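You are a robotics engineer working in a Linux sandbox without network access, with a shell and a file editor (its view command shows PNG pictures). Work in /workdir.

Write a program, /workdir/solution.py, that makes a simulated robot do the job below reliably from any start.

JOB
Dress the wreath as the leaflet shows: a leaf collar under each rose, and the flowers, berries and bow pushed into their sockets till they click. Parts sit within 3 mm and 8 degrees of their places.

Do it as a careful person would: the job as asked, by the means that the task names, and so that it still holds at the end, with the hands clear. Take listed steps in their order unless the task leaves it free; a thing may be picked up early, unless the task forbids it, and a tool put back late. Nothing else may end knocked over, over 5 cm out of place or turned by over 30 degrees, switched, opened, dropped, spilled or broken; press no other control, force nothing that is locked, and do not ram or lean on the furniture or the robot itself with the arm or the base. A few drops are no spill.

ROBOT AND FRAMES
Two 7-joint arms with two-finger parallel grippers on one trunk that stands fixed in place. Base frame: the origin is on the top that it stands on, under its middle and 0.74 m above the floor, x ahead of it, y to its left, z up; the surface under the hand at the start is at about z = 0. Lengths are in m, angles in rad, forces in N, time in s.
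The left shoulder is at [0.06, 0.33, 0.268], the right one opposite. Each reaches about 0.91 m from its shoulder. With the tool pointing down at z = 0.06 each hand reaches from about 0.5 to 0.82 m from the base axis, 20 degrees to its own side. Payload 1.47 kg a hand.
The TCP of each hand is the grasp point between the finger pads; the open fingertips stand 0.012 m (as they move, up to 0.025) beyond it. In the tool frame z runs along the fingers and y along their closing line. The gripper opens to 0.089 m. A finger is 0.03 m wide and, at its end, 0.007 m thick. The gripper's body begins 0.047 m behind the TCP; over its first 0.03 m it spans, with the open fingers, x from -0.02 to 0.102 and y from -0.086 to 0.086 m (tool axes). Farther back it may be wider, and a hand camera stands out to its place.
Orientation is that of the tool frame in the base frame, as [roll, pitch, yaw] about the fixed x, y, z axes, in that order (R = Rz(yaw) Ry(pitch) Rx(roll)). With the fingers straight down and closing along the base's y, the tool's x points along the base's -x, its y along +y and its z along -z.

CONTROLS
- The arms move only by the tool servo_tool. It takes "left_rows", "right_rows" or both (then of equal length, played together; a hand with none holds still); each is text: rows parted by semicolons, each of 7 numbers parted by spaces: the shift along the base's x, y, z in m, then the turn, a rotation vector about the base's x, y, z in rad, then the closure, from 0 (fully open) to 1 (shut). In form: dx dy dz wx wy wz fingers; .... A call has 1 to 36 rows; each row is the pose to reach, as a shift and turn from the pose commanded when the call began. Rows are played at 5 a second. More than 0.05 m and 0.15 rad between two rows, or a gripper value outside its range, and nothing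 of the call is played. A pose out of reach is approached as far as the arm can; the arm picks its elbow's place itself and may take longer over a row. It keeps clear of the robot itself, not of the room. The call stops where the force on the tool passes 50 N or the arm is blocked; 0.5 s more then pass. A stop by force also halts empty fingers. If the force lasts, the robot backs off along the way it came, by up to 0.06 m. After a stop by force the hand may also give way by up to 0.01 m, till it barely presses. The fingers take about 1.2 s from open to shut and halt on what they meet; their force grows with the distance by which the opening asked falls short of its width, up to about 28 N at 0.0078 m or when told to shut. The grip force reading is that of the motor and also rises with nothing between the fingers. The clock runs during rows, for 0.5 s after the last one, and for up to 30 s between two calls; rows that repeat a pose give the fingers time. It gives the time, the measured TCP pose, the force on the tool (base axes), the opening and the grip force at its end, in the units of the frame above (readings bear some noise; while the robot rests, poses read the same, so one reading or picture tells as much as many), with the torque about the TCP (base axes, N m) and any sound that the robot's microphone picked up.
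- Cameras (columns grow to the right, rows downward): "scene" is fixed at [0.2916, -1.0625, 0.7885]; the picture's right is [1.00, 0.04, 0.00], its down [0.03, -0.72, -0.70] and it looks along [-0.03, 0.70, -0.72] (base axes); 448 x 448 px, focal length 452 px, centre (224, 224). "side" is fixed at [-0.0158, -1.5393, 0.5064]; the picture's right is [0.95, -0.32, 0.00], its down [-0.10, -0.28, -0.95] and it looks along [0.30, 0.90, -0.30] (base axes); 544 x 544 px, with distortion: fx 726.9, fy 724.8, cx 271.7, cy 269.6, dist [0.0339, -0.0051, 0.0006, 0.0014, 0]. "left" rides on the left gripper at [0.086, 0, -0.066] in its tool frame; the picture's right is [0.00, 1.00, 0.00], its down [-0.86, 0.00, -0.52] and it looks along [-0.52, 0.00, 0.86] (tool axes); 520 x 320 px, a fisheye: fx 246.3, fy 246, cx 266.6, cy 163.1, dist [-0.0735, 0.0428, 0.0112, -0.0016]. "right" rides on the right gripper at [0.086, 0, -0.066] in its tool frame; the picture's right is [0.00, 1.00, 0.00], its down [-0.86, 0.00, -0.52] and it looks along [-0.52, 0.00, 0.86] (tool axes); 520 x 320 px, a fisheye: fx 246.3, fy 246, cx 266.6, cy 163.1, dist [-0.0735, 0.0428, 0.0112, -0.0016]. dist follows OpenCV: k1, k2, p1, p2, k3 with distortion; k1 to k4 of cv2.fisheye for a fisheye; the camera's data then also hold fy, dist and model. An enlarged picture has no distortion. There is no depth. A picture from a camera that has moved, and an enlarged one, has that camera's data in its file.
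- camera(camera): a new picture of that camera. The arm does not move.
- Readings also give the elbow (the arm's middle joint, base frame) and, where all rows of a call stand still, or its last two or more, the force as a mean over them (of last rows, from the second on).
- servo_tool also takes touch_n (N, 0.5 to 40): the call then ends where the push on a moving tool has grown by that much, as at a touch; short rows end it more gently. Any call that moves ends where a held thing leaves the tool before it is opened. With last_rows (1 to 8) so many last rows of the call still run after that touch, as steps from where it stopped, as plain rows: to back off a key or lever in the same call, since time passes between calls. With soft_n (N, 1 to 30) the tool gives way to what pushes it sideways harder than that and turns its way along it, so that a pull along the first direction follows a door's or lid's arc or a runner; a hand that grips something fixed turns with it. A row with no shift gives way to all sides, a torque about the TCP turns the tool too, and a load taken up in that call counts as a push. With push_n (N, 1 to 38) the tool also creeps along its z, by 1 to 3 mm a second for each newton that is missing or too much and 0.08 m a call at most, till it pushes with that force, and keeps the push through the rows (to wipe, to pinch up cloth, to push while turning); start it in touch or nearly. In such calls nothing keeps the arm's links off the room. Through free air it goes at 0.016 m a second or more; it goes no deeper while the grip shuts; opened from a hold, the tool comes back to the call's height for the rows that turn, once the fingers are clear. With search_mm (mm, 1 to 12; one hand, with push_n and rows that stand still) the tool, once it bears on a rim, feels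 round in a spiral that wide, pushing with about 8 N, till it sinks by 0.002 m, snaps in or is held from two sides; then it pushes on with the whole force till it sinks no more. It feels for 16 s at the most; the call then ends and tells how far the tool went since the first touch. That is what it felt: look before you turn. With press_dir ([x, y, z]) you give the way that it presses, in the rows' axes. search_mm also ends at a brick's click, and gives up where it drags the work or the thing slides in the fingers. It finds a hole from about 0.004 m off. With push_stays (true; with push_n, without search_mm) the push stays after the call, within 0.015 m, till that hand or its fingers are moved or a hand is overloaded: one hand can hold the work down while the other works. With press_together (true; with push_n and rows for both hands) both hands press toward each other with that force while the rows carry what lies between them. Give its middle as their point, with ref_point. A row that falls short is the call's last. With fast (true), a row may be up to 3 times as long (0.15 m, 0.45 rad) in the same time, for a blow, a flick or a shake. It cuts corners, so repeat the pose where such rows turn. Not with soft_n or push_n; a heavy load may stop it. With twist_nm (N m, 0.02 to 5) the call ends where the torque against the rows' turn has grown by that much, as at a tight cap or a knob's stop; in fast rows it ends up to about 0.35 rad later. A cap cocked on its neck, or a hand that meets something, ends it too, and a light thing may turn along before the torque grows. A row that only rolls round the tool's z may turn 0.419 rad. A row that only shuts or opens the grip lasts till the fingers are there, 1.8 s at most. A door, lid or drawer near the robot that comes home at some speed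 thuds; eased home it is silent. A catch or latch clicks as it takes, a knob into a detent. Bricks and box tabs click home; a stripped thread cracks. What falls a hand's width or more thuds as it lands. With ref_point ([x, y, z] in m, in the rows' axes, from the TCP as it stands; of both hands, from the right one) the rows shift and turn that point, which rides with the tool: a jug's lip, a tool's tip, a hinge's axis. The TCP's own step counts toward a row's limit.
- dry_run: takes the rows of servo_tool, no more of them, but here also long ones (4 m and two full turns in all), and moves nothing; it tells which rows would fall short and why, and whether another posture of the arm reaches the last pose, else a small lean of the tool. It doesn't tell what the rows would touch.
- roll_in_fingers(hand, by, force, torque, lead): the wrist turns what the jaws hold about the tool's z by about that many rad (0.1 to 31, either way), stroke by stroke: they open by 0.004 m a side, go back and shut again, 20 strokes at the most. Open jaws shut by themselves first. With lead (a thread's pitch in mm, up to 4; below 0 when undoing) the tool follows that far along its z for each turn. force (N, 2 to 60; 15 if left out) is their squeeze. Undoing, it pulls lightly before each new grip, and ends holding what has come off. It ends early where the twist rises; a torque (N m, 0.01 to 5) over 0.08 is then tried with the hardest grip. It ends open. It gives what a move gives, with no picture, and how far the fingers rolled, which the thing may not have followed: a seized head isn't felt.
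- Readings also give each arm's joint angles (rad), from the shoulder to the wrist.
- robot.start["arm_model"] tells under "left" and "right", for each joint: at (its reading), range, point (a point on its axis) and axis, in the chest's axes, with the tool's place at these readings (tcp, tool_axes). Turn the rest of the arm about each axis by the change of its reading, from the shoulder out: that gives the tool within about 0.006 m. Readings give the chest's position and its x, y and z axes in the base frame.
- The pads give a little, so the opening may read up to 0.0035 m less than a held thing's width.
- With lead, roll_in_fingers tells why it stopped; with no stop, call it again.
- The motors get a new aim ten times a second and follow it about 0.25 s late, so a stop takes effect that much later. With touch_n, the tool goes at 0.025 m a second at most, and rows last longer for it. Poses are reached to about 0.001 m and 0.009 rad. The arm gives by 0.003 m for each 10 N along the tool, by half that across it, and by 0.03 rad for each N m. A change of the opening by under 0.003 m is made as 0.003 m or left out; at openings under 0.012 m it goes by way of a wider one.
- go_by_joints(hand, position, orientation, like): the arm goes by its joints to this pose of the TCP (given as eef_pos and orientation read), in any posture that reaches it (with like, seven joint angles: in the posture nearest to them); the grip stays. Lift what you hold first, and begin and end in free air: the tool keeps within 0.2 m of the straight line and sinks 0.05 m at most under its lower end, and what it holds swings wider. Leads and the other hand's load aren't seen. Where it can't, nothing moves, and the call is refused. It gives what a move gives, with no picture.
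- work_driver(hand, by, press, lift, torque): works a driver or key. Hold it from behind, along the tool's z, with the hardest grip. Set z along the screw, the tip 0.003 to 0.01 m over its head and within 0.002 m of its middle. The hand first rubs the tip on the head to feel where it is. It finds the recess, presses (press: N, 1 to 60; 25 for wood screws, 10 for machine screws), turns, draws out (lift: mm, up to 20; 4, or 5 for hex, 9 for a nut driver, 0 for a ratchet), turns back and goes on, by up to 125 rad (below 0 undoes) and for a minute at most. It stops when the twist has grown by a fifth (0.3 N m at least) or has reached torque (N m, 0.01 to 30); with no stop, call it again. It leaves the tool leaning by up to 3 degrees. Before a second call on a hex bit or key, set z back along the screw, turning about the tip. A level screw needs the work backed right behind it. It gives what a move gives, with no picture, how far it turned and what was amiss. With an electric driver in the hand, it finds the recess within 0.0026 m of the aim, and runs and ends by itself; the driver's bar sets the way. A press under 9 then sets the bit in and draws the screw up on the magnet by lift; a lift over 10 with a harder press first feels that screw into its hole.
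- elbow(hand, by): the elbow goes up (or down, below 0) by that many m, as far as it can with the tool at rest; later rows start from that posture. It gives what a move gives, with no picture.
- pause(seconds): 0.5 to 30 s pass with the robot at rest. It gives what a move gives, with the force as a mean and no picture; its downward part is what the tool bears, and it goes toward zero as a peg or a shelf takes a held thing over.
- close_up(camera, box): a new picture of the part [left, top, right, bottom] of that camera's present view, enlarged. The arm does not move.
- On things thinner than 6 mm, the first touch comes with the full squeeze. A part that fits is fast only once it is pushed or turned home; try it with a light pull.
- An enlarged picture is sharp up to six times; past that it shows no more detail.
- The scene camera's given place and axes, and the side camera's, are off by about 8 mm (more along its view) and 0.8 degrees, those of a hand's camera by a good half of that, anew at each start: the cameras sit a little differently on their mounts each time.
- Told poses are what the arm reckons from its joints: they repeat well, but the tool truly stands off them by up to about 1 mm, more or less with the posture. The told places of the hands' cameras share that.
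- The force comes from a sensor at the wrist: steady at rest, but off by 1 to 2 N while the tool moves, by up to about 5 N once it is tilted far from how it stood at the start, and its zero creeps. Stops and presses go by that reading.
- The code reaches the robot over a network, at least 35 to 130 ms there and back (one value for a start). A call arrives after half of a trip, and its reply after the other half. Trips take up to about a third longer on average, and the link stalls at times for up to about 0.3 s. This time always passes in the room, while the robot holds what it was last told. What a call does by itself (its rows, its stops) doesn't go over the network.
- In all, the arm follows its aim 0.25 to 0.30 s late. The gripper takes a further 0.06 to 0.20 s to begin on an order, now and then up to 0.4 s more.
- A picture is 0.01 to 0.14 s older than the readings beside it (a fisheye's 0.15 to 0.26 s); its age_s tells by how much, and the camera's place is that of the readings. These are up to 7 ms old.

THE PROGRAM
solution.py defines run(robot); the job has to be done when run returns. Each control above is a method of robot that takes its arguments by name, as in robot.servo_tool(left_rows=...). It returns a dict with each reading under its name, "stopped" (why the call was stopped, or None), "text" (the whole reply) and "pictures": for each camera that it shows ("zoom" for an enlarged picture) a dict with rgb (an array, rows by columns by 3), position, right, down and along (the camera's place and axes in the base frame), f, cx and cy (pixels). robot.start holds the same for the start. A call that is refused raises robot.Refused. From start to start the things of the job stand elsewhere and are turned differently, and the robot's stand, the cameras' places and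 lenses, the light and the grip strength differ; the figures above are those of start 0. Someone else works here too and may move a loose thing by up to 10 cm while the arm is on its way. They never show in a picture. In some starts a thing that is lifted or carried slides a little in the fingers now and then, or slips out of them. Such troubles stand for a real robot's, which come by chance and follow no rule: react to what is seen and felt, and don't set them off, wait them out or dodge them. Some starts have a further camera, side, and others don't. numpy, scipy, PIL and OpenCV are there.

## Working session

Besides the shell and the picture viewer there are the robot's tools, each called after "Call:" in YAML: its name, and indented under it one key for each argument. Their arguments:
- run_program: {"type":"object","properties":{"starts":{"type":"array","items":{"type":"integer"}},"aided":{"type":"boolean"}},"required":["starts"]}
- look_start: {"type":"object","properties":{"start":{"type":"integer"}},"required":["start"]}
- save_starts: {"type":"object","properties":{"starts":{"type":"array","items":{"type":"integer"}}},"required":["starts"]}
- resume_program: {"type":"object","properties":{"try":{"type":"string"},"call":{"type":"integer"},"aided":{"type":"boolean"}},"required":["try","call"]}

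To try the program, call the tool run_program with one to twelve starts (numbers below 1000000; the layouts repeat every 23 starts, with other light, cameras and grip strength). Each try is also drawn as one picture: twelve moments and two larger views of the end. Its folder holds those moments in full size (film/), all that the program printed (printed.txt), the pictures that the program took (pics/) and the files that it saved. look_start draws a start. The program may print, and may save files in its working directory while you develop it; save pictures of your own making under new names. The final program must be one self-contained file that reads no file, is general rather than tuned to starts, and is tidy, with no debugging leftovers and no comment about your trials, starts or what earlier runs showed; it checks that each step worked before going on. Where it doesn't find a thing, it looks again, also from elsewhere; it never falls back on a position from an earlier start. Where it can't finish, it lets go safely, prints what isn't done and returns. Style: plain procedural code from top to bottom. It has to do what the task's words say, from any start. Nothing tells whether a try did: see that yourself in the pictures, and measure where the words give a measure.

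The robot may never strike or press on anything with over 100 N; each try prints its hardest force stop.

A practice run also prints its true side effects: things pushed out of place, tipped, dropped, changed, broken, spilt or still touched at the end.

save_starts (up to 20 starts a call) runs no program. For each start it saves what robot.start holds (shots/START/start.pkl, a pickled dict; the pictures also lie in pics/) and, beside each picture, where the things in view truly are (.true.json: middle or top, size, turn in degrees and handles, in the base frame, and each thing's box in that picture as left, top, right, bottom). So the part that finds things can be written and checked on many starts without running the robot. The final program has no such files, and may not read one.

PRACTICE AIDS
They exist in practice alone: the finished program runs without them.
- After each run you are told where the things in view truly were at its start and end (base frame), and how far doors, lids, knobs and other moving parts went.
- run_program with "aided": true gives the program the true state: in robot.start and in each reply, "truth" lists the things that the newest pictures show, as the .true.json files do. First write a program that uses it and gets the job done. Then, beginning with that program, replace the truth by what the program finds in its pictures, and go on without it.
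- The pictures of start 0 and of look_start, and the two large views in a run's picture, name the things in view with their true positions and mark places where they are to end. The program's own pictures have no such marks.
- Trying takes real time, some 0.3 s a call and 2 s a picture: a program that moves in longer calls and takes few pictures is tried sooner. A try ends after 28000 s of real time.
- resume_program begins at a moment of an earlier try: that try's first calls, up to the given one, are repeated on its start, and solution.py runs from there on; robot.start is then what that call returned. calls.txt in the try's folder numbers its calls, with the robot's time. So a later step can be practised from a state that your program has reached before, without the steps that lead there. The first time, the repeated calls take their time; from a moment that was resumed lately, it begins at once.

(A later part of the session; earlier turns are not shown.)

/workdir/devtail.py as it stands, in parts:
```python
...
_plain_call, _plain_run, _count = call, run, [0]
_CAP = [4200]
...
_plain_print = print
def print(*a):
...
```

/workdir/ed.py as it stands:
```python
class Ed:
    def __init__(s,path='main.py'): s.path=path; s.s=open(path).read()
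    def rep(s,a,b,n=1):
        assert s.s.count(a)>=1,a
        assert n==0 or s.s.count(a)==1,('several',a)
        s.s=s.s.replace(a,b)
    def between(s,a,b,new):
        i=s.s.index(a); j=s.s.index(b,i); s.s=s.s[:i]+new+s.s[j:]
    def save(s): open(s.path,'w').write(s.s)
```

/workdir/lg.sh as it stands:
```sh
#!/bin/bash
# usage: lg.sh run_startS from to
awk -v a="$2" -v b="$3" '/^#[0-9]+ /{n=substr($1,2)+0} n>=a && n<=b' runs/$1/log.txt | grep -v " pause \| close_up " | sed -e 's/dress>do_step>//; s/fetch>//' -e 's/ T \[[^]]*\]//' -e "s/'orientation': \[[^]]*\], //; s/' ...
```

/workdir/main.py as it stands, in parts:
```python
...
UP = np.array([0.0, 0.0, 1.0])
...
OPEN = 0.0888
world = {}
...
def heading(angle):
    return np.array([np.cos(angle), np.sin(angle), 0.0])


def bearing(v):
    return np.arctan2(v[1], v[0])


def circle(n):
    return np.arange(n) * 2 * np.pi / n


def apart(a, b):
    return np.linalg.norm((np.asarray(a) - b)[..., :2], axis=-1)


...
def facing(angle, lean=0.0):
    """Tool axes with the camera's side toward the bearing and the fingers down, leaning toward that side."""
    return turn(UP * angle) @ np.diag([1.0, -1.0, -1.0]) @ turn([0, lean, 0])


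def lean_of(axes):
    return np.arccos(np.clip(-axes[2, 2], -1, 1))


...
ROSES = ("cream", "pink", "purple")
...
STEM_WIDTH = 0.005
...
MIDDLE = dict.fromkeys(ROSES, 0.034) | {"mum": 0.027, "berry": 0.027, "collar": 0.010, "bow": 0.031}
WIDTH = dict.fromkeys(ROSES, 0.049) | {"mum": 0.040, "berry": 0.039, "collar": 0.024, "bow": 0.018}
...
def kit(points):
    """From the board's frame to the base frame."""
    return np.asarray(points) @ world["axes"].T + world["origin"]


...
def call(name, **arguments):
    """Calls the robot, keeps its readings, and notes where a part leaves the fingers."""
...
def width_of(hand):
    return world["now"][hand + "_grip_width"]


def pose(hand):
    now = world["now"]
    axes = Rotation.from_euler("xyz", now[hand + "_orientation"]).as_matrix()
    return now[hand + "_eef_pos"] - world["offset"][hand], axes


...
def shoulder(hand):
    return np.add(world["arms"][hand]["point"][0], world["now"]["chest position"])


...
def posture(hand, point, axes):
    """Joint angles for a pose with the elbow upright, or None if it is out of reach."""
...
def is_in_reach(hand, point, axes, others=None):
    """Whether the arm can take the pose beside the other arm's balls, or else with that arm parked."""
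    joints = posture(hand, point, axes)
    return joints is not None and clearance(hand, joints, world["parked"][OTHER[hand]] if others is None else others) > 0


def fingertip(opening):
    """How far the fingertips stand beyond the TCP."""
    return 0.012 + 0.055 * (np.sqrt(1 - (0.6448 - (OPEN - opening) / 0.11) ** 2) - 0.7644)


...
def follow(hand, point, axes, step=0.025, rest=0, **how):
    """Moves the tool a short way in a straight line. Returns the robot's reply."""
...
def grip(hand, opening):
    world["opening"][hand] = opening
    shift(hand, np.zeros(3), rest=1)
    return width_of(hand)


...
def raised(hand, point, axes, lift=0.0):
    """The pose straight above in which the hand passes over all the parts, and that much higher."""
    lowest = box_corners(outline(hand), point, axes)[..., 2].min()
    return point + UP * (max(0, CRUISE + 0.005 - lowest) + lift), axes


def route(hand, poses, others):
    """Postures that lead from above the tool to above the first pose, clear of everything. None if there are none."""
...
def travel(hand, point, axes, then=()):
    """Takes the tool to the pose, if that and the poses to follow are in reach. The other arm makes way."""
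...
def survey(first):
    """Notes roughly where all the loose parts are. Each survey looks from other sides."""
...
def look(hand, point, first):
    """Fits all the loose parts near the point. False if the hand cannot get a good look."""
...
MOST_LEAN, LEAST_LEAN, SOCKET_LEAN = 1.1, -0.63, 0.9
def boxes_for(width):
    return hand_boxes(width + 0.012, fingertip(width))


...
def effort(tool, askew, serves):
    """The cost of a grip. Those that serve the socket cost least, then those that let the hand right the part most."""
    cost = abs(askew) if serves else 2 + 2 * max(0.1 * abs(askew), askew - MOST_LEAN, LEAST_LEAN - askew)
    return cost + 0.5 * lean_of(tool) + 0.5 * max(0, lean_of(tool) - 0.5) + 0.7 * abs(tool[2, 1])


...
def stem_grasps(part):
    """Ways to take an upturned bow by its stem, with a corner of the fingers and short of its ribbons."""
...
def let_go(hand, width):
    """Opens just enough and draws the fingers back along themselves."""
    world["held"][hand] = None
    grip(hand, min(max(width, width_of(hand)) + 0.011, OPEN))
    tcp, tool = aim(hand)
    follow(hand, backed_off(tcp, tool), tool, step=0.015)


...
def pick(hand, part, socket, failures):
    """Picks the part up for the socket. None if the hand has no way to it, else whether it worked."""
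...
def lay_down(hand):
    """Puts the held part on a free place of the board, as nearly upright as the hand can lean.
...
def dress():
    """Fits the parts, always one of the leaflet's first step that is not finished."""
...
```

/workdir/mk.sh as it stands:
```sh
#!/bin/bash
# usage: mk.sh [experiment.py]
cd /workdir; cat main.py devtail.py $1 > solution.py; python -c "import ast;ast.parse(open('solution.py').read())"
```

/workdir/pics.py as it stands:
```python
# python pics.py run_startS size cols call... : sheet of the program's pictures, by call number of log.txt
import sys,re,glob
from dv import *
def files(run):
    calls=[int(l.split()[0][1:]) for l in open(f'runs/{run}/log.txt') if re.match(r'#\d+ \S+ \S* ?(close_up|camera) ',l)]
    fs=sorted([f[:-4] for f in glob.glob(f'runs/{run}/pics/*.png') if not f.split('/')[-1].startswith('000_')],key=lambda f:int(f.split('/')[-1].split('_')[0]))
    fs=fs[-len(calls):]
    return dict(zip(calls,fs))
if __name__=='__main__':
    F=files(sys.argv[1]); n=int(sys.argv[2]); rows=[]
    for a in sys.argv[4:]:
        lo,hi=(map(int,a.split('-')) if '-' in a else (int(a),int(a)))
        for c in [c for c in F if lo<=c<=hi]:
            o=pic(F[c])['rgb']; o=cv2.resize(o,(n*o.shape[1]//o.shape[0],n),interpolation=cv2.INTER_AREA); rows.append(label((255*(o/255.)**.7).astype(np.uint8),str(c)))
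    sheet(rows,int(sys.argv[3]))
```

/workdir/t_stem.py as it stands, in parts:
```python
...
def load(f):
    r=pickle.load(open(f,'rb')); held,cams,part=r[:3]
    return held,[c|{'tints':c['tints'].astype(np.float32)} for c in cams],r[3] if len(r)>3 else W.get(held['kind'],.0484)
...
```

View /workdir/v/m.png

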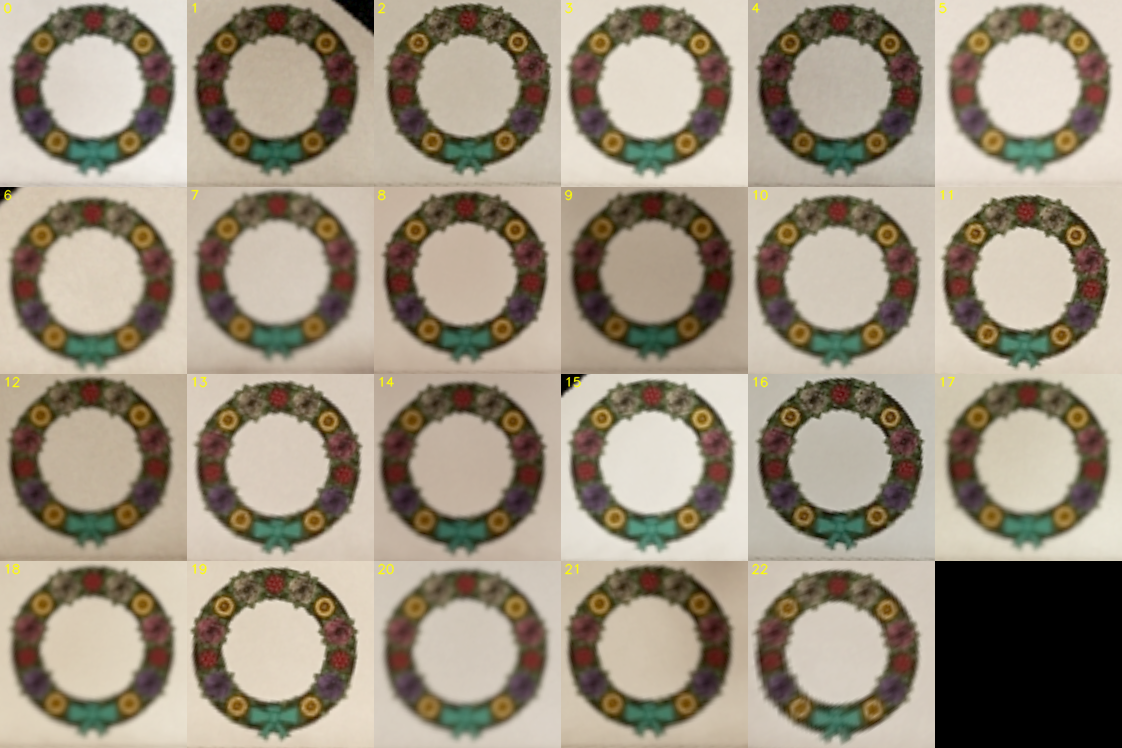

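```bash
cd /workdir; cp main.py old_main7.py; cat > e1.py <<'E'
from ed import Ed
e=Ed()
e.between('def stem_grasps(part):','def let_go(hand, width):','''def corner_grasps(part):
    """Ways to take an upturned bow by its stem, or a collar by two leaves' tips, with a corner of the fingers."""
    height, width, ways_round = UPTURNED[part["kind"]]
    middle, options = part["point"] + (height - MIDDLE[part["kind"]]) * part["axes"][:, 2], []
    for spin, askew in itertools.product(circle(ways_round), circle(36) - np.pi):
        tool = part["axes"] @ facing(spin + np.pi / 2, askew)
        across, _, along = part["axes"][:, 2] @ tool
        if lean_of(tool) < MOST_LEAN and along > -0.01:
            inset = 0.008 / (abs(across) + along)
            corner = np.sign(across) * (0.015 - inset), 0, fingertip(width) - inset
            options.append((effort(tool, askew, False), middle - tool @ corner, tool))
    return options


''')
e.rep('''    if part["kind"] == "bow" and part["axes"][2, 2] < 0.5:
        width, options = STEM_WIDTH, stem_grasps(part)
''','''    if part["kind"] in UPTURNED and part["axes"][2, 2] < 0.5:
        width, options = UPTURNED[part["kind"]][1], corner_grasps(part)
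''')
e.rep('''    if part["kind"] not in ("bow", "collar"):
        options += level_grasps''','''    if part["kind"] not in UPTURNED:
        options += level_grasps''')
e.rep('STEM_WIDTH = 0.005\n','')
e.rep('''AREA = dict.fromkeys(ROSES, 15.5e-4) | {"mum": 8.7e-4, "berry": 8e-4, "collar": 24e-4, "bow": 15e-4}
''','''AREA = dict.fromkeys(ROSES, 15.5e-4) | {"mum": 8.7e-4, "berry": 8e-4, "collar": 24e-4, "bow": 15e-4}
# Where a flat part that lies upside down is gripped: the height, the width there, and in how many directions.
UPTURNED = {"bow": (0.005, 0.005, 24), "collar": (0.0035, 0.078, 10)}
''')
e.rep('''    world["opening"][hand] = opening
    shift''','''    world["opening"][hand] = min(opening, OPEN)
    shift''')
e.rep('grip(hand, min(max(width, width_of(hand)) + 0.011, OPEN))','grip(hand, max(width, width_of(hand)) + 0.011)')
e.rep('''    boxes = boxes_for(WIDTH[held["kind"]])
    for lean''','''    boxes = boxes_for(max(WIDTH[held["kind"]], width_of(hand)))
    for lean''')
e.rep('''    tilts = (0.3, 0.6) if kind == "collar"''','''    tilts = (0.3, 0.6, 2.8) if kind == "collar"''')
e.save()
E
python e1.py; ls runs/039_start40/ck_?? runs/039_start40/ck_??.pkl 2>/dev/null; head -8 runs/039_start40/out.txt | cut -c1-900
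cat > x.py <<'E'


def run(robot):
    world.update(_pickle.load(open("/workdir/runs/039_start40/ck_66.pkl", "rb")), robot=robot)
    world["now"].update(robot.start)
    _count[0] = 66
    def collars():
        return [(t["centre"], t["tilt"]) for t in call("camera", camera="scene").get("truth") if t["name"] == "leaf collar"]
    for guess in ([0.38, 0.04], [0.255, 0.143], [0.444, 0.198]):
        look("right", np.r_[guess, 0.02], 0)
        part = min([p for p in world["parts"] if p["kind"] == "collar"], key=lambda p: apart(p["point"], np.r_[guess, 0]))
        if not pick("right", part, 6, 0):
            continue
        outward = bearing(part["point"] - shoulder("right"))
        spot_ = np.r_[guess, 0.2] + 0.02 * heading(outward)
        if travel("right", spot_, facing(outward, 1.0)):
            follow("right", spot_, facing(outward, 1.5))
            follow("right", spot_ - 0.02 * UP, facing(outward, 1.95))
            world["held"]["right"] = None
            grip("right", OPEN)
            follow("right", spot_ + 0.02 * UP - 0.03 * heading(outward), facing(outward, 1.5))
            follow("right", spot_ + 0.02 * UP - 0.03 * heading(outward), facing(outward, 0.5))
        else:
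            lay_down("right")
        _plain_print(collars())
    survey(0.0)
    look("right", kit([0, 0.3, 0]), 0)
E
./mk.sh x.py
```

```text
runs/039_start40/ck_66.pkl
runs/039_start40/ck_99.pkl
#13    calibrated 4 52 0.14 [ 379.8 -238.8    1.4    5.8]
#27    calibrated 4 51 0.16 [ 3.797e+02 -2.402e+02  3.000e-01 -1.700e+00]
#34    leaflet 1.29 [0.214 0.    0.   ]
#62    survey 9 [('mum', 0.24, -0.41), ('mum', 0.52, -0.07), ('mum', 0.24, -0.07), ('mum', 0.51, -0.45), ('berry', 0.35, -0.52), ('pink', 0.56, -0.54), ('berry', 0.46, -0.54), ('purple', 0.25, -0.52), ('purple', 0.41, -0.71), ('pink', 0.34, -0.44), ('berry', 0.32, -0.71), ('collar', 0.38, 0.04), ('collar', 0.53, 0.01), ('collar', 0.24, 0.02), ('collar', 0.44, 0.2), ('collar', 0.25, 0.14), ('collar', 0.55, 0.18), ('cream', 0.57, -0.64), ('cream', 0.42, -0.44), ('bow', 0.21, -0.63), ('cream', 0.59, -0.12), ('cream', 0.22, -0.65), ('cream', 0.07, 0.01), ('cream', 0.23, -0.61)]
#62 collar [379.7  40.3  12. ] 0deg 0.82 0
#66    sight 2 [ 0.5 -0.1  0. ]
#76    look right ['collar [380.2  39.6  18.9] 0deg 1.19']
#79    grasp lean 0 askew 0 room 5.7
```

Call:
resume_program:
  try: "039_start40"
  call: 66
  aided: true

```text
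start 40: the program ran to its end; ended at 294 s after 129 calls; force stops 0; side effects: none; picture: runs/040_start40/film.png
truly, at the start (base frame, m): leaf collar middle [0.241, 0.023, 0.016], turned -166.0 degrees; leaf collar middle [0.255, 0.143, 0.016], turned 33.0 degrees; leaf collar middle [0.38, 0.04, 0.016], turned -56.0 degrees; leaf collar middle [0.444, 0.198, 0.016], turned 118.0 degrees; leaf collar middle [0.534, 0.01, 0.016], turned -161.0 degrees; leaf collar middle [0.554, 0.184, 0.016], turned -15.0 degrees; yellow mum middle [0.24, -0.07, 0.031], turned -90.0 degrees; purple rose middle [0.254, -0.518, 0.032], turned 4.0 degrees; berry pick middle [0.349, -0.523, 0.031], turned 17.0 degrees; pink rose middle [0.561, -0.539, 0.023], turned -84.0 degrees; yellow mum middle [0.52, -0.07, 0.031], turned -90.0 degrees; cream rose middle [0.553, -0.65, 0.032], turned -32.0 degrees; berry pick middle [0.319, -0.708, 0.022], turned 105.0 degrees; cream rose middle [0.423, -0.454, 0.025], turned 165.0 degrees; yellow mum middle [0.24, -0.41, 0.031], turned -90.0 degrees; pink rose middle [0.344, -0.44, 0.032], turned -87.0 degrees
truly, at the end (base frame, m): leaf collar middle [0.241, 0.023, 0.016], turned -166.0 degrees; leaf collar middle [0.42, -0.01, 0.016], turned 30.0 degrees; leaf collar middle [0.363, 0.072, 0.016], turned 78.0 degrees; leaf collar middle [0.501, 0.299, 0.007], turned -13.0 degrees; leaf collar middle [0.534, 0.01, 0.016], turned -161.0 degrees; leaf collar middle [0.554, 0.184, 0.016], turned -15.0 degrees; yellow mum middle [0.24, -0.07, 0.031], turned -90.0 degrees; purple rose middle [0.254, -0.518, 0.032], turned 4.0 degrees; berry pick middle [0.349, -0.523, 0.031], turned 17.0 degrees; pink rose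 middle [0.561, -0.539, 0.023], turned -84.0 degrees; yellow mum middle [0.52, -0.07, 0.031], turned -90.0 degrees; cream rose middle [0.553, -0.65, 0.032], turned -32.0 degrees; berry pick middle [0.319, -0.708, 0.022], turned 105.0 degrees; cream rose middle [0.423, -0.454, 0.025], turned 165.0 degrees; yellow mum middle [0.24, -0.41, 0.031], turned -90.0 degrees; pink rose middle [0.344, -0.44, 0.032], turned -87.0 degrees
[([0.241, 0.023, 0.016], 0), ([0.255, 0.143, 0.016], 0), ([0.36, 0.07, 0.016], 0), ([0.444, 0.198, 0.016], 0), ([0.534, 0.01, 0.016], 0), ([0.554, 0.184, 0.016], 0)]
[([0.241, 0.023, 0.016], 0), ([0.42, -0.01, 0.016], 0), ([0.36, 0.07, 0.016], 0), ([0.444, 0.198, 0.016], 0), ([0.534, 0.01, 0.016], 0), ([0.554, 0.184, 0.016], 0)]
#152    !!! call 152  ['the right forearm leant on something, up to 91 N', 'stopped in row 5 (right hand): the arm was blocked (forearm on something outside); the commanded pose is now the measured one']
#153    !!! call 153 grip>shift ['the right forearm leant on something, up to 11 N']
[([0.241, 0.023, 0.016], 0), ([0.42, -0.01, 0.016], 0), ([0.363, 0.072, 0.016], 0), ([0.501, 0.299, 0.007], 0), ([0.534, 0.01, 0.016], 0), ([0.554, 0.184, 0.016], 0)]
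```

```bash
cd /workdir; tail -3 runs/040_start40/out.txt | cut -c1-900; python pics.py 040_start40 400 3 186-196
```

```text
#153    !!! call 153 grip>shift ['the right forearm leant on something, up to 11 N']
#186    survey 9 [('mum', 0.24, -0.41), ('mum', 0.52, -0.07), ('mum', 0.24, -0.07), ('mum', 0.51, -0.45), ('berry', 0.35, -0.52), ('pink', 0.56, -0.54), ('berry', 0.46, -0.54), ('purple', 0.25, -0.52), ('purple', 0.41, -0.71), ('pink', 0.34, -0.44), ('berry', 0.32, -0.71), ('collar', 0.42, -0.01), ('collar', 0.36, 0.07), ('collar', 0.53, 0.01), ('collar', 0.24, 0.02), ('collar', 0.55, 0.18), ('cream', 0.56, -0.64), ('cream', 0.42, -0.45), ('collar', 0.5, 0.29), ('bow', 0.21, -0.63), ('cream', 0.59, -0.12), ('cream', 0.08, 0.0), ('cream', 0.21, -0.66)]
#195    look right ['collar [419.9 -10.2  19.1] 0deg 1.22', 'collar [362.7  71.8  19. ] 0deg 1.17']
```

View /workdir/v/m.png

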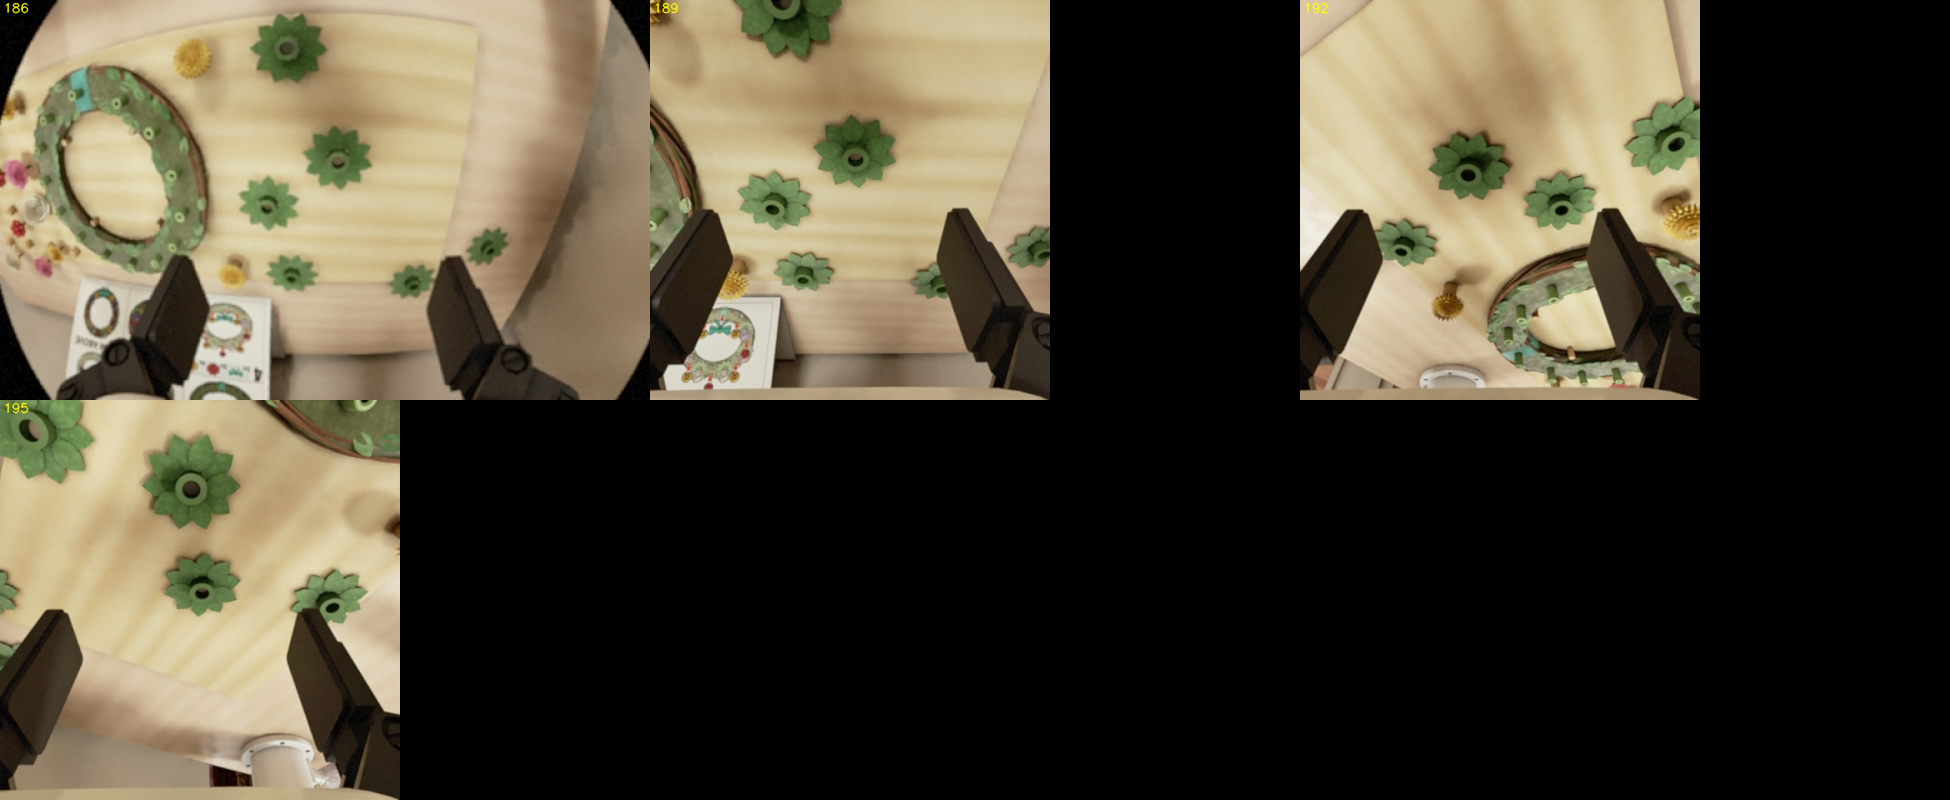

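```bash
cd /workdir && cat > x.py <<'E'


def run(robot):
    global grasps
    world.update(_pickle.load(open("/workdir/runs/039_start40/ck_66.pkl", "rb")), robot=robot)
    world["now"].update(robot.start)
    _count[0] = 66
    def collars():
        return [(t["centre"], t["tilt"]) for t in call("camera", camera="scene").get("truth") if t["name"] == "leaf collar"]
    plain = grasps
    def grasps(hand, part, socket, others):
        out = []
        for a in circle(24):
            tool = facing(a, 0.9)
            out.append((0, part["point"] + 0.0025 * UP - tool @ [-0.0095, 0, fingertip(0.024) - 0.0055], tool))
        return out
    for guess in ([0.38, 0.04], [0.255, 0.143]):
        look("right", np.r_[guess, 0.02], 0)
        part = min([p for p in world["parts"] if p["kind"] == "collar"], key=lambda p: apart(p["point"], np.r_[guess, 0]))
        if not pick("right", part, 6, 0.5):
            _plain_print("no pick")
            continue
        spot_ = np.r_[np.add(guess, [0.03, 0.02]), 0.1]
        outward = bearing(spot_ - shoulder("right"))
        for lean, dz in itertools.product((-1.45, -1.35, -1.25), (0, 0.03, 0.06)):
            tool = facing(outward + np.pi, lean)
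            if travel("right", *raised("right", spot_ + dz * UP, tool)):
                _plain_print("release", lean, pose("right")[0].round(3))
                world["held"]["right"] = None
                grip("right", OPEN)
                break
        else:
            lay_down("right")
        _plain_print(collars())
    grasps = plain
    survey(0.0)
    look("right", kit([0, 0.3, 0]), 0)
E
./mk.sh x.py
```

```text
(no output)
```

Call:
resume_program:
  try: "039_start40"
  call: 66
  aided: true

```text
start 40: the program ran to its end; ended at 257 s after 93 calls; force stops 0; side effects: none; picture: runs/041_start40/film.png
truly, at the start (base frame, m): leaf collar middle [0.241, 0.023, 0.016], turned -166.0 degrees; leaf collar middle [0.255, 0.143, 0.016], turned 33.0 degrees; leaf collar middle [0.38, 0.04, 0.016], turned -56.0 degrees; leaf collar middle [0.444, 0.198, 0.016], turned 118.0 degrees; leaf collar middle [0.534, 0.01, 0.016], turned -161.0 degrees; leaf collar middle [0.554, 0.184, 0.016], turned -15.0 degrees; yellow mum middle [0.24, -0.07, 0.031], turned -90.0 degrees; purple rose middle [0.254, -0.518, 0.032], turned 4.0 degrees; berry pick middle [0.349, -0.523, 0.031], turned 17.0 degrees; pink rose middle [0.561, -0.539, 0.023], turned -84.0 degrees; yellow mum middle [0.52, -0.07, 0.031], turned -90.0 degrees; cream rose middle [0.553, -0.65, 0.032], turned -32.0 degrees; berry pick middle [0.319, -0.708, 0.022], turned 105.0 degrees; cream rose middle [0.423, -0.454, 0.025], turned 165.0 degrees; yellow mum middle [0.24, -0.41, 0.031], turned -90.0 degrees; pink rose middle [0.344, -0.44, 0.032], turned -87.0 degrees
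truly, at the end (base frame, m): leaf collar middle [0.241, 0.023, 0.016], turned -166.0 degrees; leaf collar middle [0.421, -0.011, 0.016], turned 16.0 degrees; leaf collar middle [0.361, 0.068, 0.016], turned 80.0 degrees; leaf collar middle [0.444, 0.198, 0.016], turned 118.0 degrees; leaf collar middle [0.534, 0.01, 0.016], turned -161.0 degrees; leaf collar middle [0.554, 0.184, 0.016], turned -15.0 degrees; yellow mum middle [0.24, -0.07, 0.031], turned -90.0 degrees; purple rose middle [0.254, -0.518, 0.032], turned 4.0 degrees; berry pick middle [0.349, -0.523, 0.031], turned 17.0 degrees; pink rose middle [0.561, -0.539, 0.023], turned -84.0 degrees; yellow mum middle [0.52, -0.07, 0.031], turned -90.0 degrees; cream rose middle [0.553, -0.65, 0.032], turned -32.0 degrees; berry pick middle [0.319, -0.708, 0.022], turned 105.0 degrees; cream rose middle [0.423, -0.454, 0.025], turned 165.0 degrees; yellow mum middle [0.24, -0.41, 0.031], turned -90.0 degrees; pink rose middle [0.344, -0.44, 0.032], turned -87.0 degrees
[([0.241, 0.023, 0.016], 0), ([0.255, 0.143, 0.016], 0), ([0.361, 0.068, 0.016], 0), ([0.444, 0.198, 0.016], 0), ([0.534, 0.01, 0.016], 0), ([0.554, 0.184, 0.016], 0)]
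[([0.241, 0.023, 0.016], 0), ([0.421, -0.011, 0.016], 0), ([0.361, 0.068, 0.016], 0), ([0.444, 0.198, 0.016], 0), ([0.534, 0.01, 0.016], 0), ([0.554, 0.184, 0.016], 0)]
```

```bash
cd /workdir && grep -E "grasp|width|laid|reached" runs/041_start40/out.txt | cut -c1-120; cat > t_rel.py <<'E'
import pickle, numpy as np, itertools
from main import *
world.update(pickle.load(open('runs/039_start40/ck_66.pkl','rb')))
for z in (.12,.16,.2):
  for lean in (-1.1,-1.25,-1.4):
    ok=[]
    for a in circle(12):
        p=np.array([.41,.06,z]); tool=facing(a,lean)
        if is_in_reach('right',p,tool) and route('right',[(p,tool)],world['parked']['left']): ok.append((int(np.degrees(a)),round(raised('right',p,tool)[0][2],2)))
    print(z,lean,ok)
E
python t_rel.py
```

```text
#79    grasp lean 52 askew 51 room 4.9
#81    reached [ 0.4 -0.1 -0.2]
#82    width 0.0239 [-0.7, 0.9, 1.6]
#91    laid down, lean 40, tilt 11, height 2.3
#107    grasp lean 52 askew 52 room 5.0
#109    reached [ 0.7 -0.2  0.3]
#110    width 0.0231 [-0.7, 1.4, 1.1]
#116    laid down, lean 63, tilt 11, height 1.7
0.12 -1.1 [(0, np.float64(0.16)), (119, np.float64(0.16)), (150, np.float64(0.16)), (180, np.float64(0.16)), (210, np.float64(0.16)), (239, np.float64(0.16)), (270, np.float64(0.16)), (300, np.float64(0.16)), (330, np.float64(0.16))]
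0.12 -1.25 [(119, np.float64(0.18)), (180, np.float64(0.18)), (210, np.float64(0.18)), (239, np.float64(0.18)), (270, np.float64(0.18)), (300, np.float64(0.18))]
0.12 -1.4 [(119, np.float64(0.19)), (180, np.float64(0.19)), (210, np.float64(0.19)), (239, np.float64(0.19)), (270, np.float64(0.19)), (300, np.float64(0.19))]
0.16 -1.1 [(0, np.float64(0.16)), (119, np.float64(0.16)), (150, np.float64(0.16)), (180, np.float64(0.16)), (210, np.float64(0.16)), (239, np.float64(0.16)), (270, np.float64(0.16)), (300, np.float64(0.16)), (330, np.float64(0.16))]
0.16 -1.25 [(119, np.float64(0.18)), (180, np.float64(0.18)), (210, np.float64(0.18)), (239, np.float64(0.18)), (270, np.float64(0.18)), (300, np.float64(0.18))]
0.16 -1.4 [(119, np.float64(0.19)), (180, np.float64(0.19)), (210, np.float64(0.19)), (239, np.float64(0.19)), (270, np.float64(0.19)), (300, np.float64(0.19))]
0.2 -1.1 [(119, np.float64(0.2)), (150, np.float64(0.2)), (180, np.float64(0.2)), (210, np.float64(0.2)), (239, np.float64(0.2)), (270, np.float64(0.2)), (300, np.float64(0.2)), (330, np.float64(0.2))]
0.2 -1.25 [(119, np.float64(0.2)), (180, np.float64(0.2)), (210, np.float64(0.2)), (239, np.float64(0.2)), (270, np.float64(0.2)), (300, np.float64(0.2)), (330, np.float64(0.2))]
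0.2 -1.4 [(119, np.float64(0.2)), (180, np.float64(0.2)), (210, np.float64(0.2)), (239, np.float64(0.2)), (270, np.float64(0.2)), (300, np.float64(0.2))]
```

```bash
cd /workdir && ./lg.sh 041_start40 83 91 | cut -c1-200; cat > t_rel.py <<'E'
import pickle, numpy as np, itertools
from main import *
world.update(pickle.load(open('runs/039_start40/ck_66.pkl','rb')))
world['now']['right_joint angles']=eval(input())
world['held']['right']={'kind':'collar','point':np.array([-.0095,0,.02]),'axes':facing(0,.9).T}
p=np.array([.41,.06,.1]); a=bearing(p-shoulder('right'))+np.pi
for da in (0,.5,-.5,1,-1):
  for lean in (-1.25,-1.45):
    tool=facing(a+da,lean); q=raised('right',p,tool)
    print(da,lean,q[0].round(2),posture('right',*q) is not None,is_in_reach('right',*q),route('right',[q],world['parked']['left']) is not None)
E
./lg.sh 041_start40 83 83 | grep -o "q \[.*" | cut -c3- | head -1 | python t_rel.py
```

```text
#83 132.3 pick>lift>shift servo_tool {'right': '4 rows, last 0 0 0.03000 0 0 0 1.00000'}
    right pos [0.3713, 0.0419, 0.0718] rpy [-3.14, -0.897, -0.264] F [-0.2, 1.1, 0.6] w 0.0239 q [1.246, 0.354, -0.063, 2.244, -1.255, 0.93, 2.452]
#84 133.7 travel servo_tool {'right': '4 rows, last 0 0 0.08556 0 0 0 1.00000'}
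    right pos [0.3708, 0.0416, 0.1568] rpy [3.142, -0.897, -0.262] F [-0.1, 1.2, 0.0] w 0.0239 q [1.234, 0.148, -0.033, 2.258, -1.136, 1.021, 2.244]
#85 135.3 lay_down>travel>go go_by_joints {'right', [0.355, 0.022, 0.207], 'like': [1.234, -0.022, 0.0, 2.317, -1.068, 1.096, 2.145]}
    right pos [0.3545, 0.0219, 0.2064] rpy [3.142, -0.897, -0.262] F [-0.2, 1.0, 0.2] w 0.0239 q [1.243, -0.023, -0.007, 2.32, -1.068, 1.096, 2.147]
#86 138.4 lay_down>travel>go go_by_joints {'right', [0.308, -0.023, 0.149], 'like': [0.94, -0.016, 0.0, 2.274, -0.109, 1.057, 0.097]}
    right pos [0.3074, -0.0224, 0.1495] rpy [3.042, 0.166, 0.894] F [0.3, -0.2, 0.2] w 0.0239 q [0.979, -0.019, -0.038, 2.276, -0.106, 1.056, 0.099]
#87 141.6 lay_down>travel>go go_by_joints {'right', [0.347, 0.046, 0.209], 'like': [0.645, -0.01, 0.0, 2.231, 0.85, 1.018, -1.952]}
    right pos [0.3471, 0.0456, 0.2087] rpy [-3.141, -0.703, 2.096] F [0.9, 0.1, -1.2] w 0.0239 q [0.67, -0.01, -0.026, 2.232, 0.852, 1.019, -1.957]
#88 142.6 lay_down>travel>go go_by_joints {'right', [0.363, 0.066, 0.159], 'like': [0.673, 0.148, 0.0, 2.184, 0.918, 0.931, -2.04]}
    right pos [0.362, 0.0658, 0.1586] rpy [-3.14, -0.701, 2.094] F [1.0, 0.6, -1.1] w 0.0239 q [0.677, 0.148, -0.005, 2.185, 0.92, 0.932, -2.042]
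#89 142.6 lay_down>travel dry_run {'right': '3 rows, last 0.02316 -0.04012 -0.05718 0 0 0 1.00000'}
#90 146.9 lay_down>travel servo_tool {'right': '18 rows, last 0 0 -0.08218 0 0 0 1.00000', 'touch_n': 6}
    right pos [0.3628, 0.0653, 0.0767] rpy [-3.142, -0.701, 2.094] F [1.2, 0.5, -1.1] w 0.0239 q [0.66, 0.326, 0.033, 2.196, 1.051, 0.81, -2.232]
#91 149.9 lay_down servo_tool {'right': '12 rows, last 0 0 -0.03300 0 0 0 1.00000', 'touch_n': 3}
    right pos [0.3624, 0.0658, 0.049] rpy [-3.141, -0.701, 2.096] F [1.1, 0.4, -1.0] w 0.0239 q [0.649, 0.394, 0.051, 2.185, 1.094, 0.773, -2.297]
    | stopped in row 12 (right hand): the force on the tool changed by as much as was asked; the commanded pose now lies on the row's line, as far along as the tool got
  >>>    laid down, lean 40, tilt 11, height 2.3
0 -1.25 [0.41 0.06 0.18] False False False
0 -1.45 [0.41 0.06 0.19] False False False
0.5 -1.25 [0.41 0.06 0.18] True True True
0.5 -1.45 [0.41 0.06 0.19] True True True
-0.5 -1.25 [0.41 0.06 0.18] True True True
-0.5 -1.45 [0.41 0.06 0.19] True True True
1 -1.25 [0.41 0.06 0.18] True True True
1 -1.45 [0.41 0.06 0.19] True True True
-1 -1.25 [0.41 0.06 0.18] True True True
-1 -1.45 [0.41 0.06 0.19] True True True
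```

```bash
cd /workdir && sed -i 's/outward + np.pi, lean/outward + np.pi + 0.5, lean/' x.py && python - <<'E'
s=open('/workdir/x.py').read()
s=s.replace('''    look("right", kit([0, 0.3, 0]), 0)
''','''    global STEPS
    STEPS = STEPS[:1]
    world["parts"] = [p for p in world["parts"] if p["kind"] != "collar" or all(apart(p["point"], [x, y, 0]) > 0.02 for x, y in ((0.241, 0.023), (0.444, 0.198), (0.534, 0.01), (0.554, 0.184)))]
    _CAP[0] = world["now"]["clock"] + 330
    try:
        dress()
    except _TimeUp:
        pass
    _plain_print(collars())
''').replace("    global STEPS\n","").replace("global grasps","global grasps, STEPS")
open('/workdir/x.py','w').write(s)
E
./mk.sh x.py
```

```text
(no output)
```

Call:
resume_program:
  try: "039_start40"
  call: 66
  aided: true

```text
start 40: the program crashed; ended at 557 s after 276 calls; force stops 0; side effects: none; picture: runs/042_start40/film.png
truly, at the start (base frame, m): leaf collar middle [0.241, 0.023, 0.016], turned -166.0 degrees; leaf collar middle [0.255, 0.143, 0.016], turned 33.0 degrees; leaf collar middle [0.38, 0.04, 0.016], turned -56.0 degrees; leaf collar middle [0.444, 0.198, 0.016], turned 118.0 degrees; leaf collar middle [0.534, 0.01, 0.016], turned -161.0 degrees; leaf collar middle [0.554, 0.184, 0.016], turned -15.0 degrees; yellow mum middle [0.24, -0.07, 0.031], turned -90.0 degrees; purple rose middle [0.254, -0.518, 0.032], turned 4.0 degrees; berry pick middle [0.349, -0.523, 0.031], turned 17.0 degrees; pink rose middle [0.561, -0.539, 0.023], turned -84.0 degrees; yellow mum middle [0.52, -0.07, 0.031], turned -90.0 degrees; cream rose middle [0.553, -0.65, 0.032], turned -32.0 degrees; berry pick middle [0.319, -0.708, 0.022], turned 105.0 degrees;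 cream rose middle [0.423, -0.454, 0.025], turned 165.0 degrees; yellow mum middle [0.24, -0.41, 0.031], turned -90.0 degrees; pink rose middle [0.344, -0.44, 0.032], turned -87.0 degrees
truly, at the end (base frame, m): leaf collar middle [0.417, -0.365, 0.036], turned -162.0 degrees; leaf collar middle [0.311, -0.35, 0.036], turned -97.0 degrees; leaf collar middle [0.311, -0.129, 0.036], turned -152.0 degrees; leaf collar middle [0.417, -0.115, 0.036], turned 112.0 degrees; leaf collar middle [0.498, -0.294, 0.036], turned -155.0 degrees; leaf collar middle [0.554, 0.184, 0.016], turned -15.0 degrees; yellow mum middle [0.24, -0.07, 0.031], turned -90.0 degrees; purple rose middle [0.254, -0.518, 0.032], turned 4.0 degrees; berry pick middle [0.349, -0.523, 0.031], turned 17.0 degrees; pink rose middle [0.561, -0.539, 0.023], turned -84.0 degrees; yellow mum middle [0.52, -0.07, 0.031], turned -90.0 degrees; cream rose middle [0.553, -0.65, 0.032], turned -32.0 degrees; berry pick middle [0.319, -0.708, 0.022], turned 105.0 degrees; cream rose middle [0.423, -0.454, 0.025], turned 165.0 degrees; yellow mum middle [0.24, -0.41, 0.031], turned -90.0 degrees; pink rose middle [0.344, -0.44, 0.032], turned -87.0 degrees
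release -1.45 [0.409 0.06  0.192]
[([0.241, 0.023, 0.016], 0), ([0.255, 0.143, 0.016], 0), ([0.431, 0.143, 0.019], 5), ([0.444, 0.198, 0.016], 1), ([0.534, 0.01, 0.016], 0), ([0.554, 0.184, 0.016], 0)]
release -1.45 [0.285 0.163 0.192]
[([0.241, 0.023, 0.016], 0), ([0.278, 0.271, 0.007], 0), ([0.431, 0.143, 0.019], 5), ([0.444, 0.198, 0.016], 1), ([0.534, 0.01, 0.016], 0), ([0.554, 0.184, 0.016], 0)]
Traceback (most recent call last):
  File "solution.py", line 1577, in run
    _plain_print(collars())
                 ~~~~~~~^^
  File "solution.py", line 1542, in collars
    return [(t["centre"], t["tilt"]) for t in call("camera", camera="scene").get("truth") if t["name"] == "leaf collar"]
                                              ~~~~^^^^^^^^^^^^^^^^^^^^^^^^^^
  File "solution.py", line 1451, in call
    raise _TimeUp()
<run_path>._TimeUp
```

```bash
cd /workdir && cut -c1-200 runs/042_start40/out.txt | tail -n +8
```

```text
#105    width 0.0231 [-0.2, 1.7, 1.1]
#142    survey 9 [('mum', 0.52, -0.07), ('mum', 0.51, -0.45), ('pink', 0.56, -0.54), ('mum', 0.24, -0.07), ('berry', 0.46, -0.54), ('pink', 0.34, -0.44), ('berry', 0.35, -0.52), ('mum', 0.24, -0.41), 
#142 collar [433.7 152.8  12. ] 0deg 0.82 0
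#149    sight 12 [0.2 0.3 0. ]
#158    look left ['collar [431.3 142.4  22.1] 5deg 1.19']
#162    grasp lean 5 askew 0 room 7.9
#165    check 1.18 [-0.2 -0.3  0. ]
#166    reached [ 0.1 -0.1  0.1]
#167    width 0.0229 [0.0, 0.2, -0.2]
#172    socket 12 lean 0
#173    probe 4 height -0.1 False
#175 collar in socket 12 at 288 s
#177    check 1.18 [-0.2  0.3  0. ]
#177 collar [280.7 263.8  12. ] 0deg 0.72 0
#181    sight 10 [-0.3  0.5  0. ]
#185    sight 2 [ 0.6 -0.3  0. ]
#196    look right ['collar [277.7 270.1   9.8] 0deg 1.22']
#199    grasp lean 0 askew 0 room 5.7
#202    check 1.2 [-0.2  0.2  0. ]
#203    reached [ 0.3 -0.9  0.4]
#204    width 0.0235 [-0.2, 0.0, 0.5]
#210    socket 2 lean 0
#211    probe 4 height -0.4 False
#213 collar in socket 2 at 349 s
#215    check 1.14 [ 1. -1.  0.]
#244    survey 9 [('pink', 0.34, -0.44), ('mum', 0.52, -0.07), ('mum', 0.24, -0.07), ('mum', 0.24, -0.41), ('berry', 0.35, -0.52), ('purple', 0.25, -0.52), ('mum', 0.51, -0.45), ('purple', 0.41, -0.71
#244 collar [241.7  23.8  12. ] 0deg 0.82 0
#248    sight 4 [ 0.2 -0.2  0. ]
#258    look right ['mum [240.2 -70.3  37.5] 5deg 1.03', 'collar [241.2  22.8  18.8] 1deg 1.17']
#261    grasp lean 1 askew 0 room 5.6
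#264    check 1.28 [0.3 0.  0. ]
#265    reached [0.2 0.3 0.2]
#266    width 0.0229 [0.2, 0.2, 0.5]
#272    socket 4 lean 0
#273    probe 4 height -0.6 False
#275 collar in socket 4 at 455 s
#277    check 1.19 [-0.2 -1.5  0. ]
#277 collar [535.7   8.8  12. ] 0deg 0.80 0
#281    sight 6 [ 0.3 -0.1  0. ]
#290    look right ['mum [519.2 -69.7  37.4] 7deg 1.04', 'collar [534.3   9.8  19. ] 1deg 1.22']
#293    grasp lean 1 askew 0 room 5.8
#296    check 1.18 [-0.2  0.3  0. ]
#297    reached [-0.2 -0.1  0.1]
#298    width 0.0239 [0.1, 0.0, 0.4]
#303    socket 6 lean 0
#304    probe 4 height -0.3 False
#306 collar in socket 6 at 501 s
#308    check 1.18 [ 0.  -0.3  0. ]
#308 collar [444.2 197.8  12. ] 0deg 0.76 0
#311    sight 10 [0.2 0.3 0. ]
#320    look left ['collar [443.7 197.5  19.2] 1deg 1.21']
#323    grasp lean 1 askew 0 room 6.0
#326    check 1.26 [0.5 0.  0. ]
#327    reached [0.2 1.1 0.2]
#328    width 0.0229 [-0.1, 0.5, -0.2]
#333    socket 10 lean 0
#334    probe 4 height -0.3 False
#336 collar in socket 10 at 547 s
#338    check 1.21 [-0.7 -0.5  0. ]
#338 collar [555.2 182.8  12. ] 0deg 0.76 0
```

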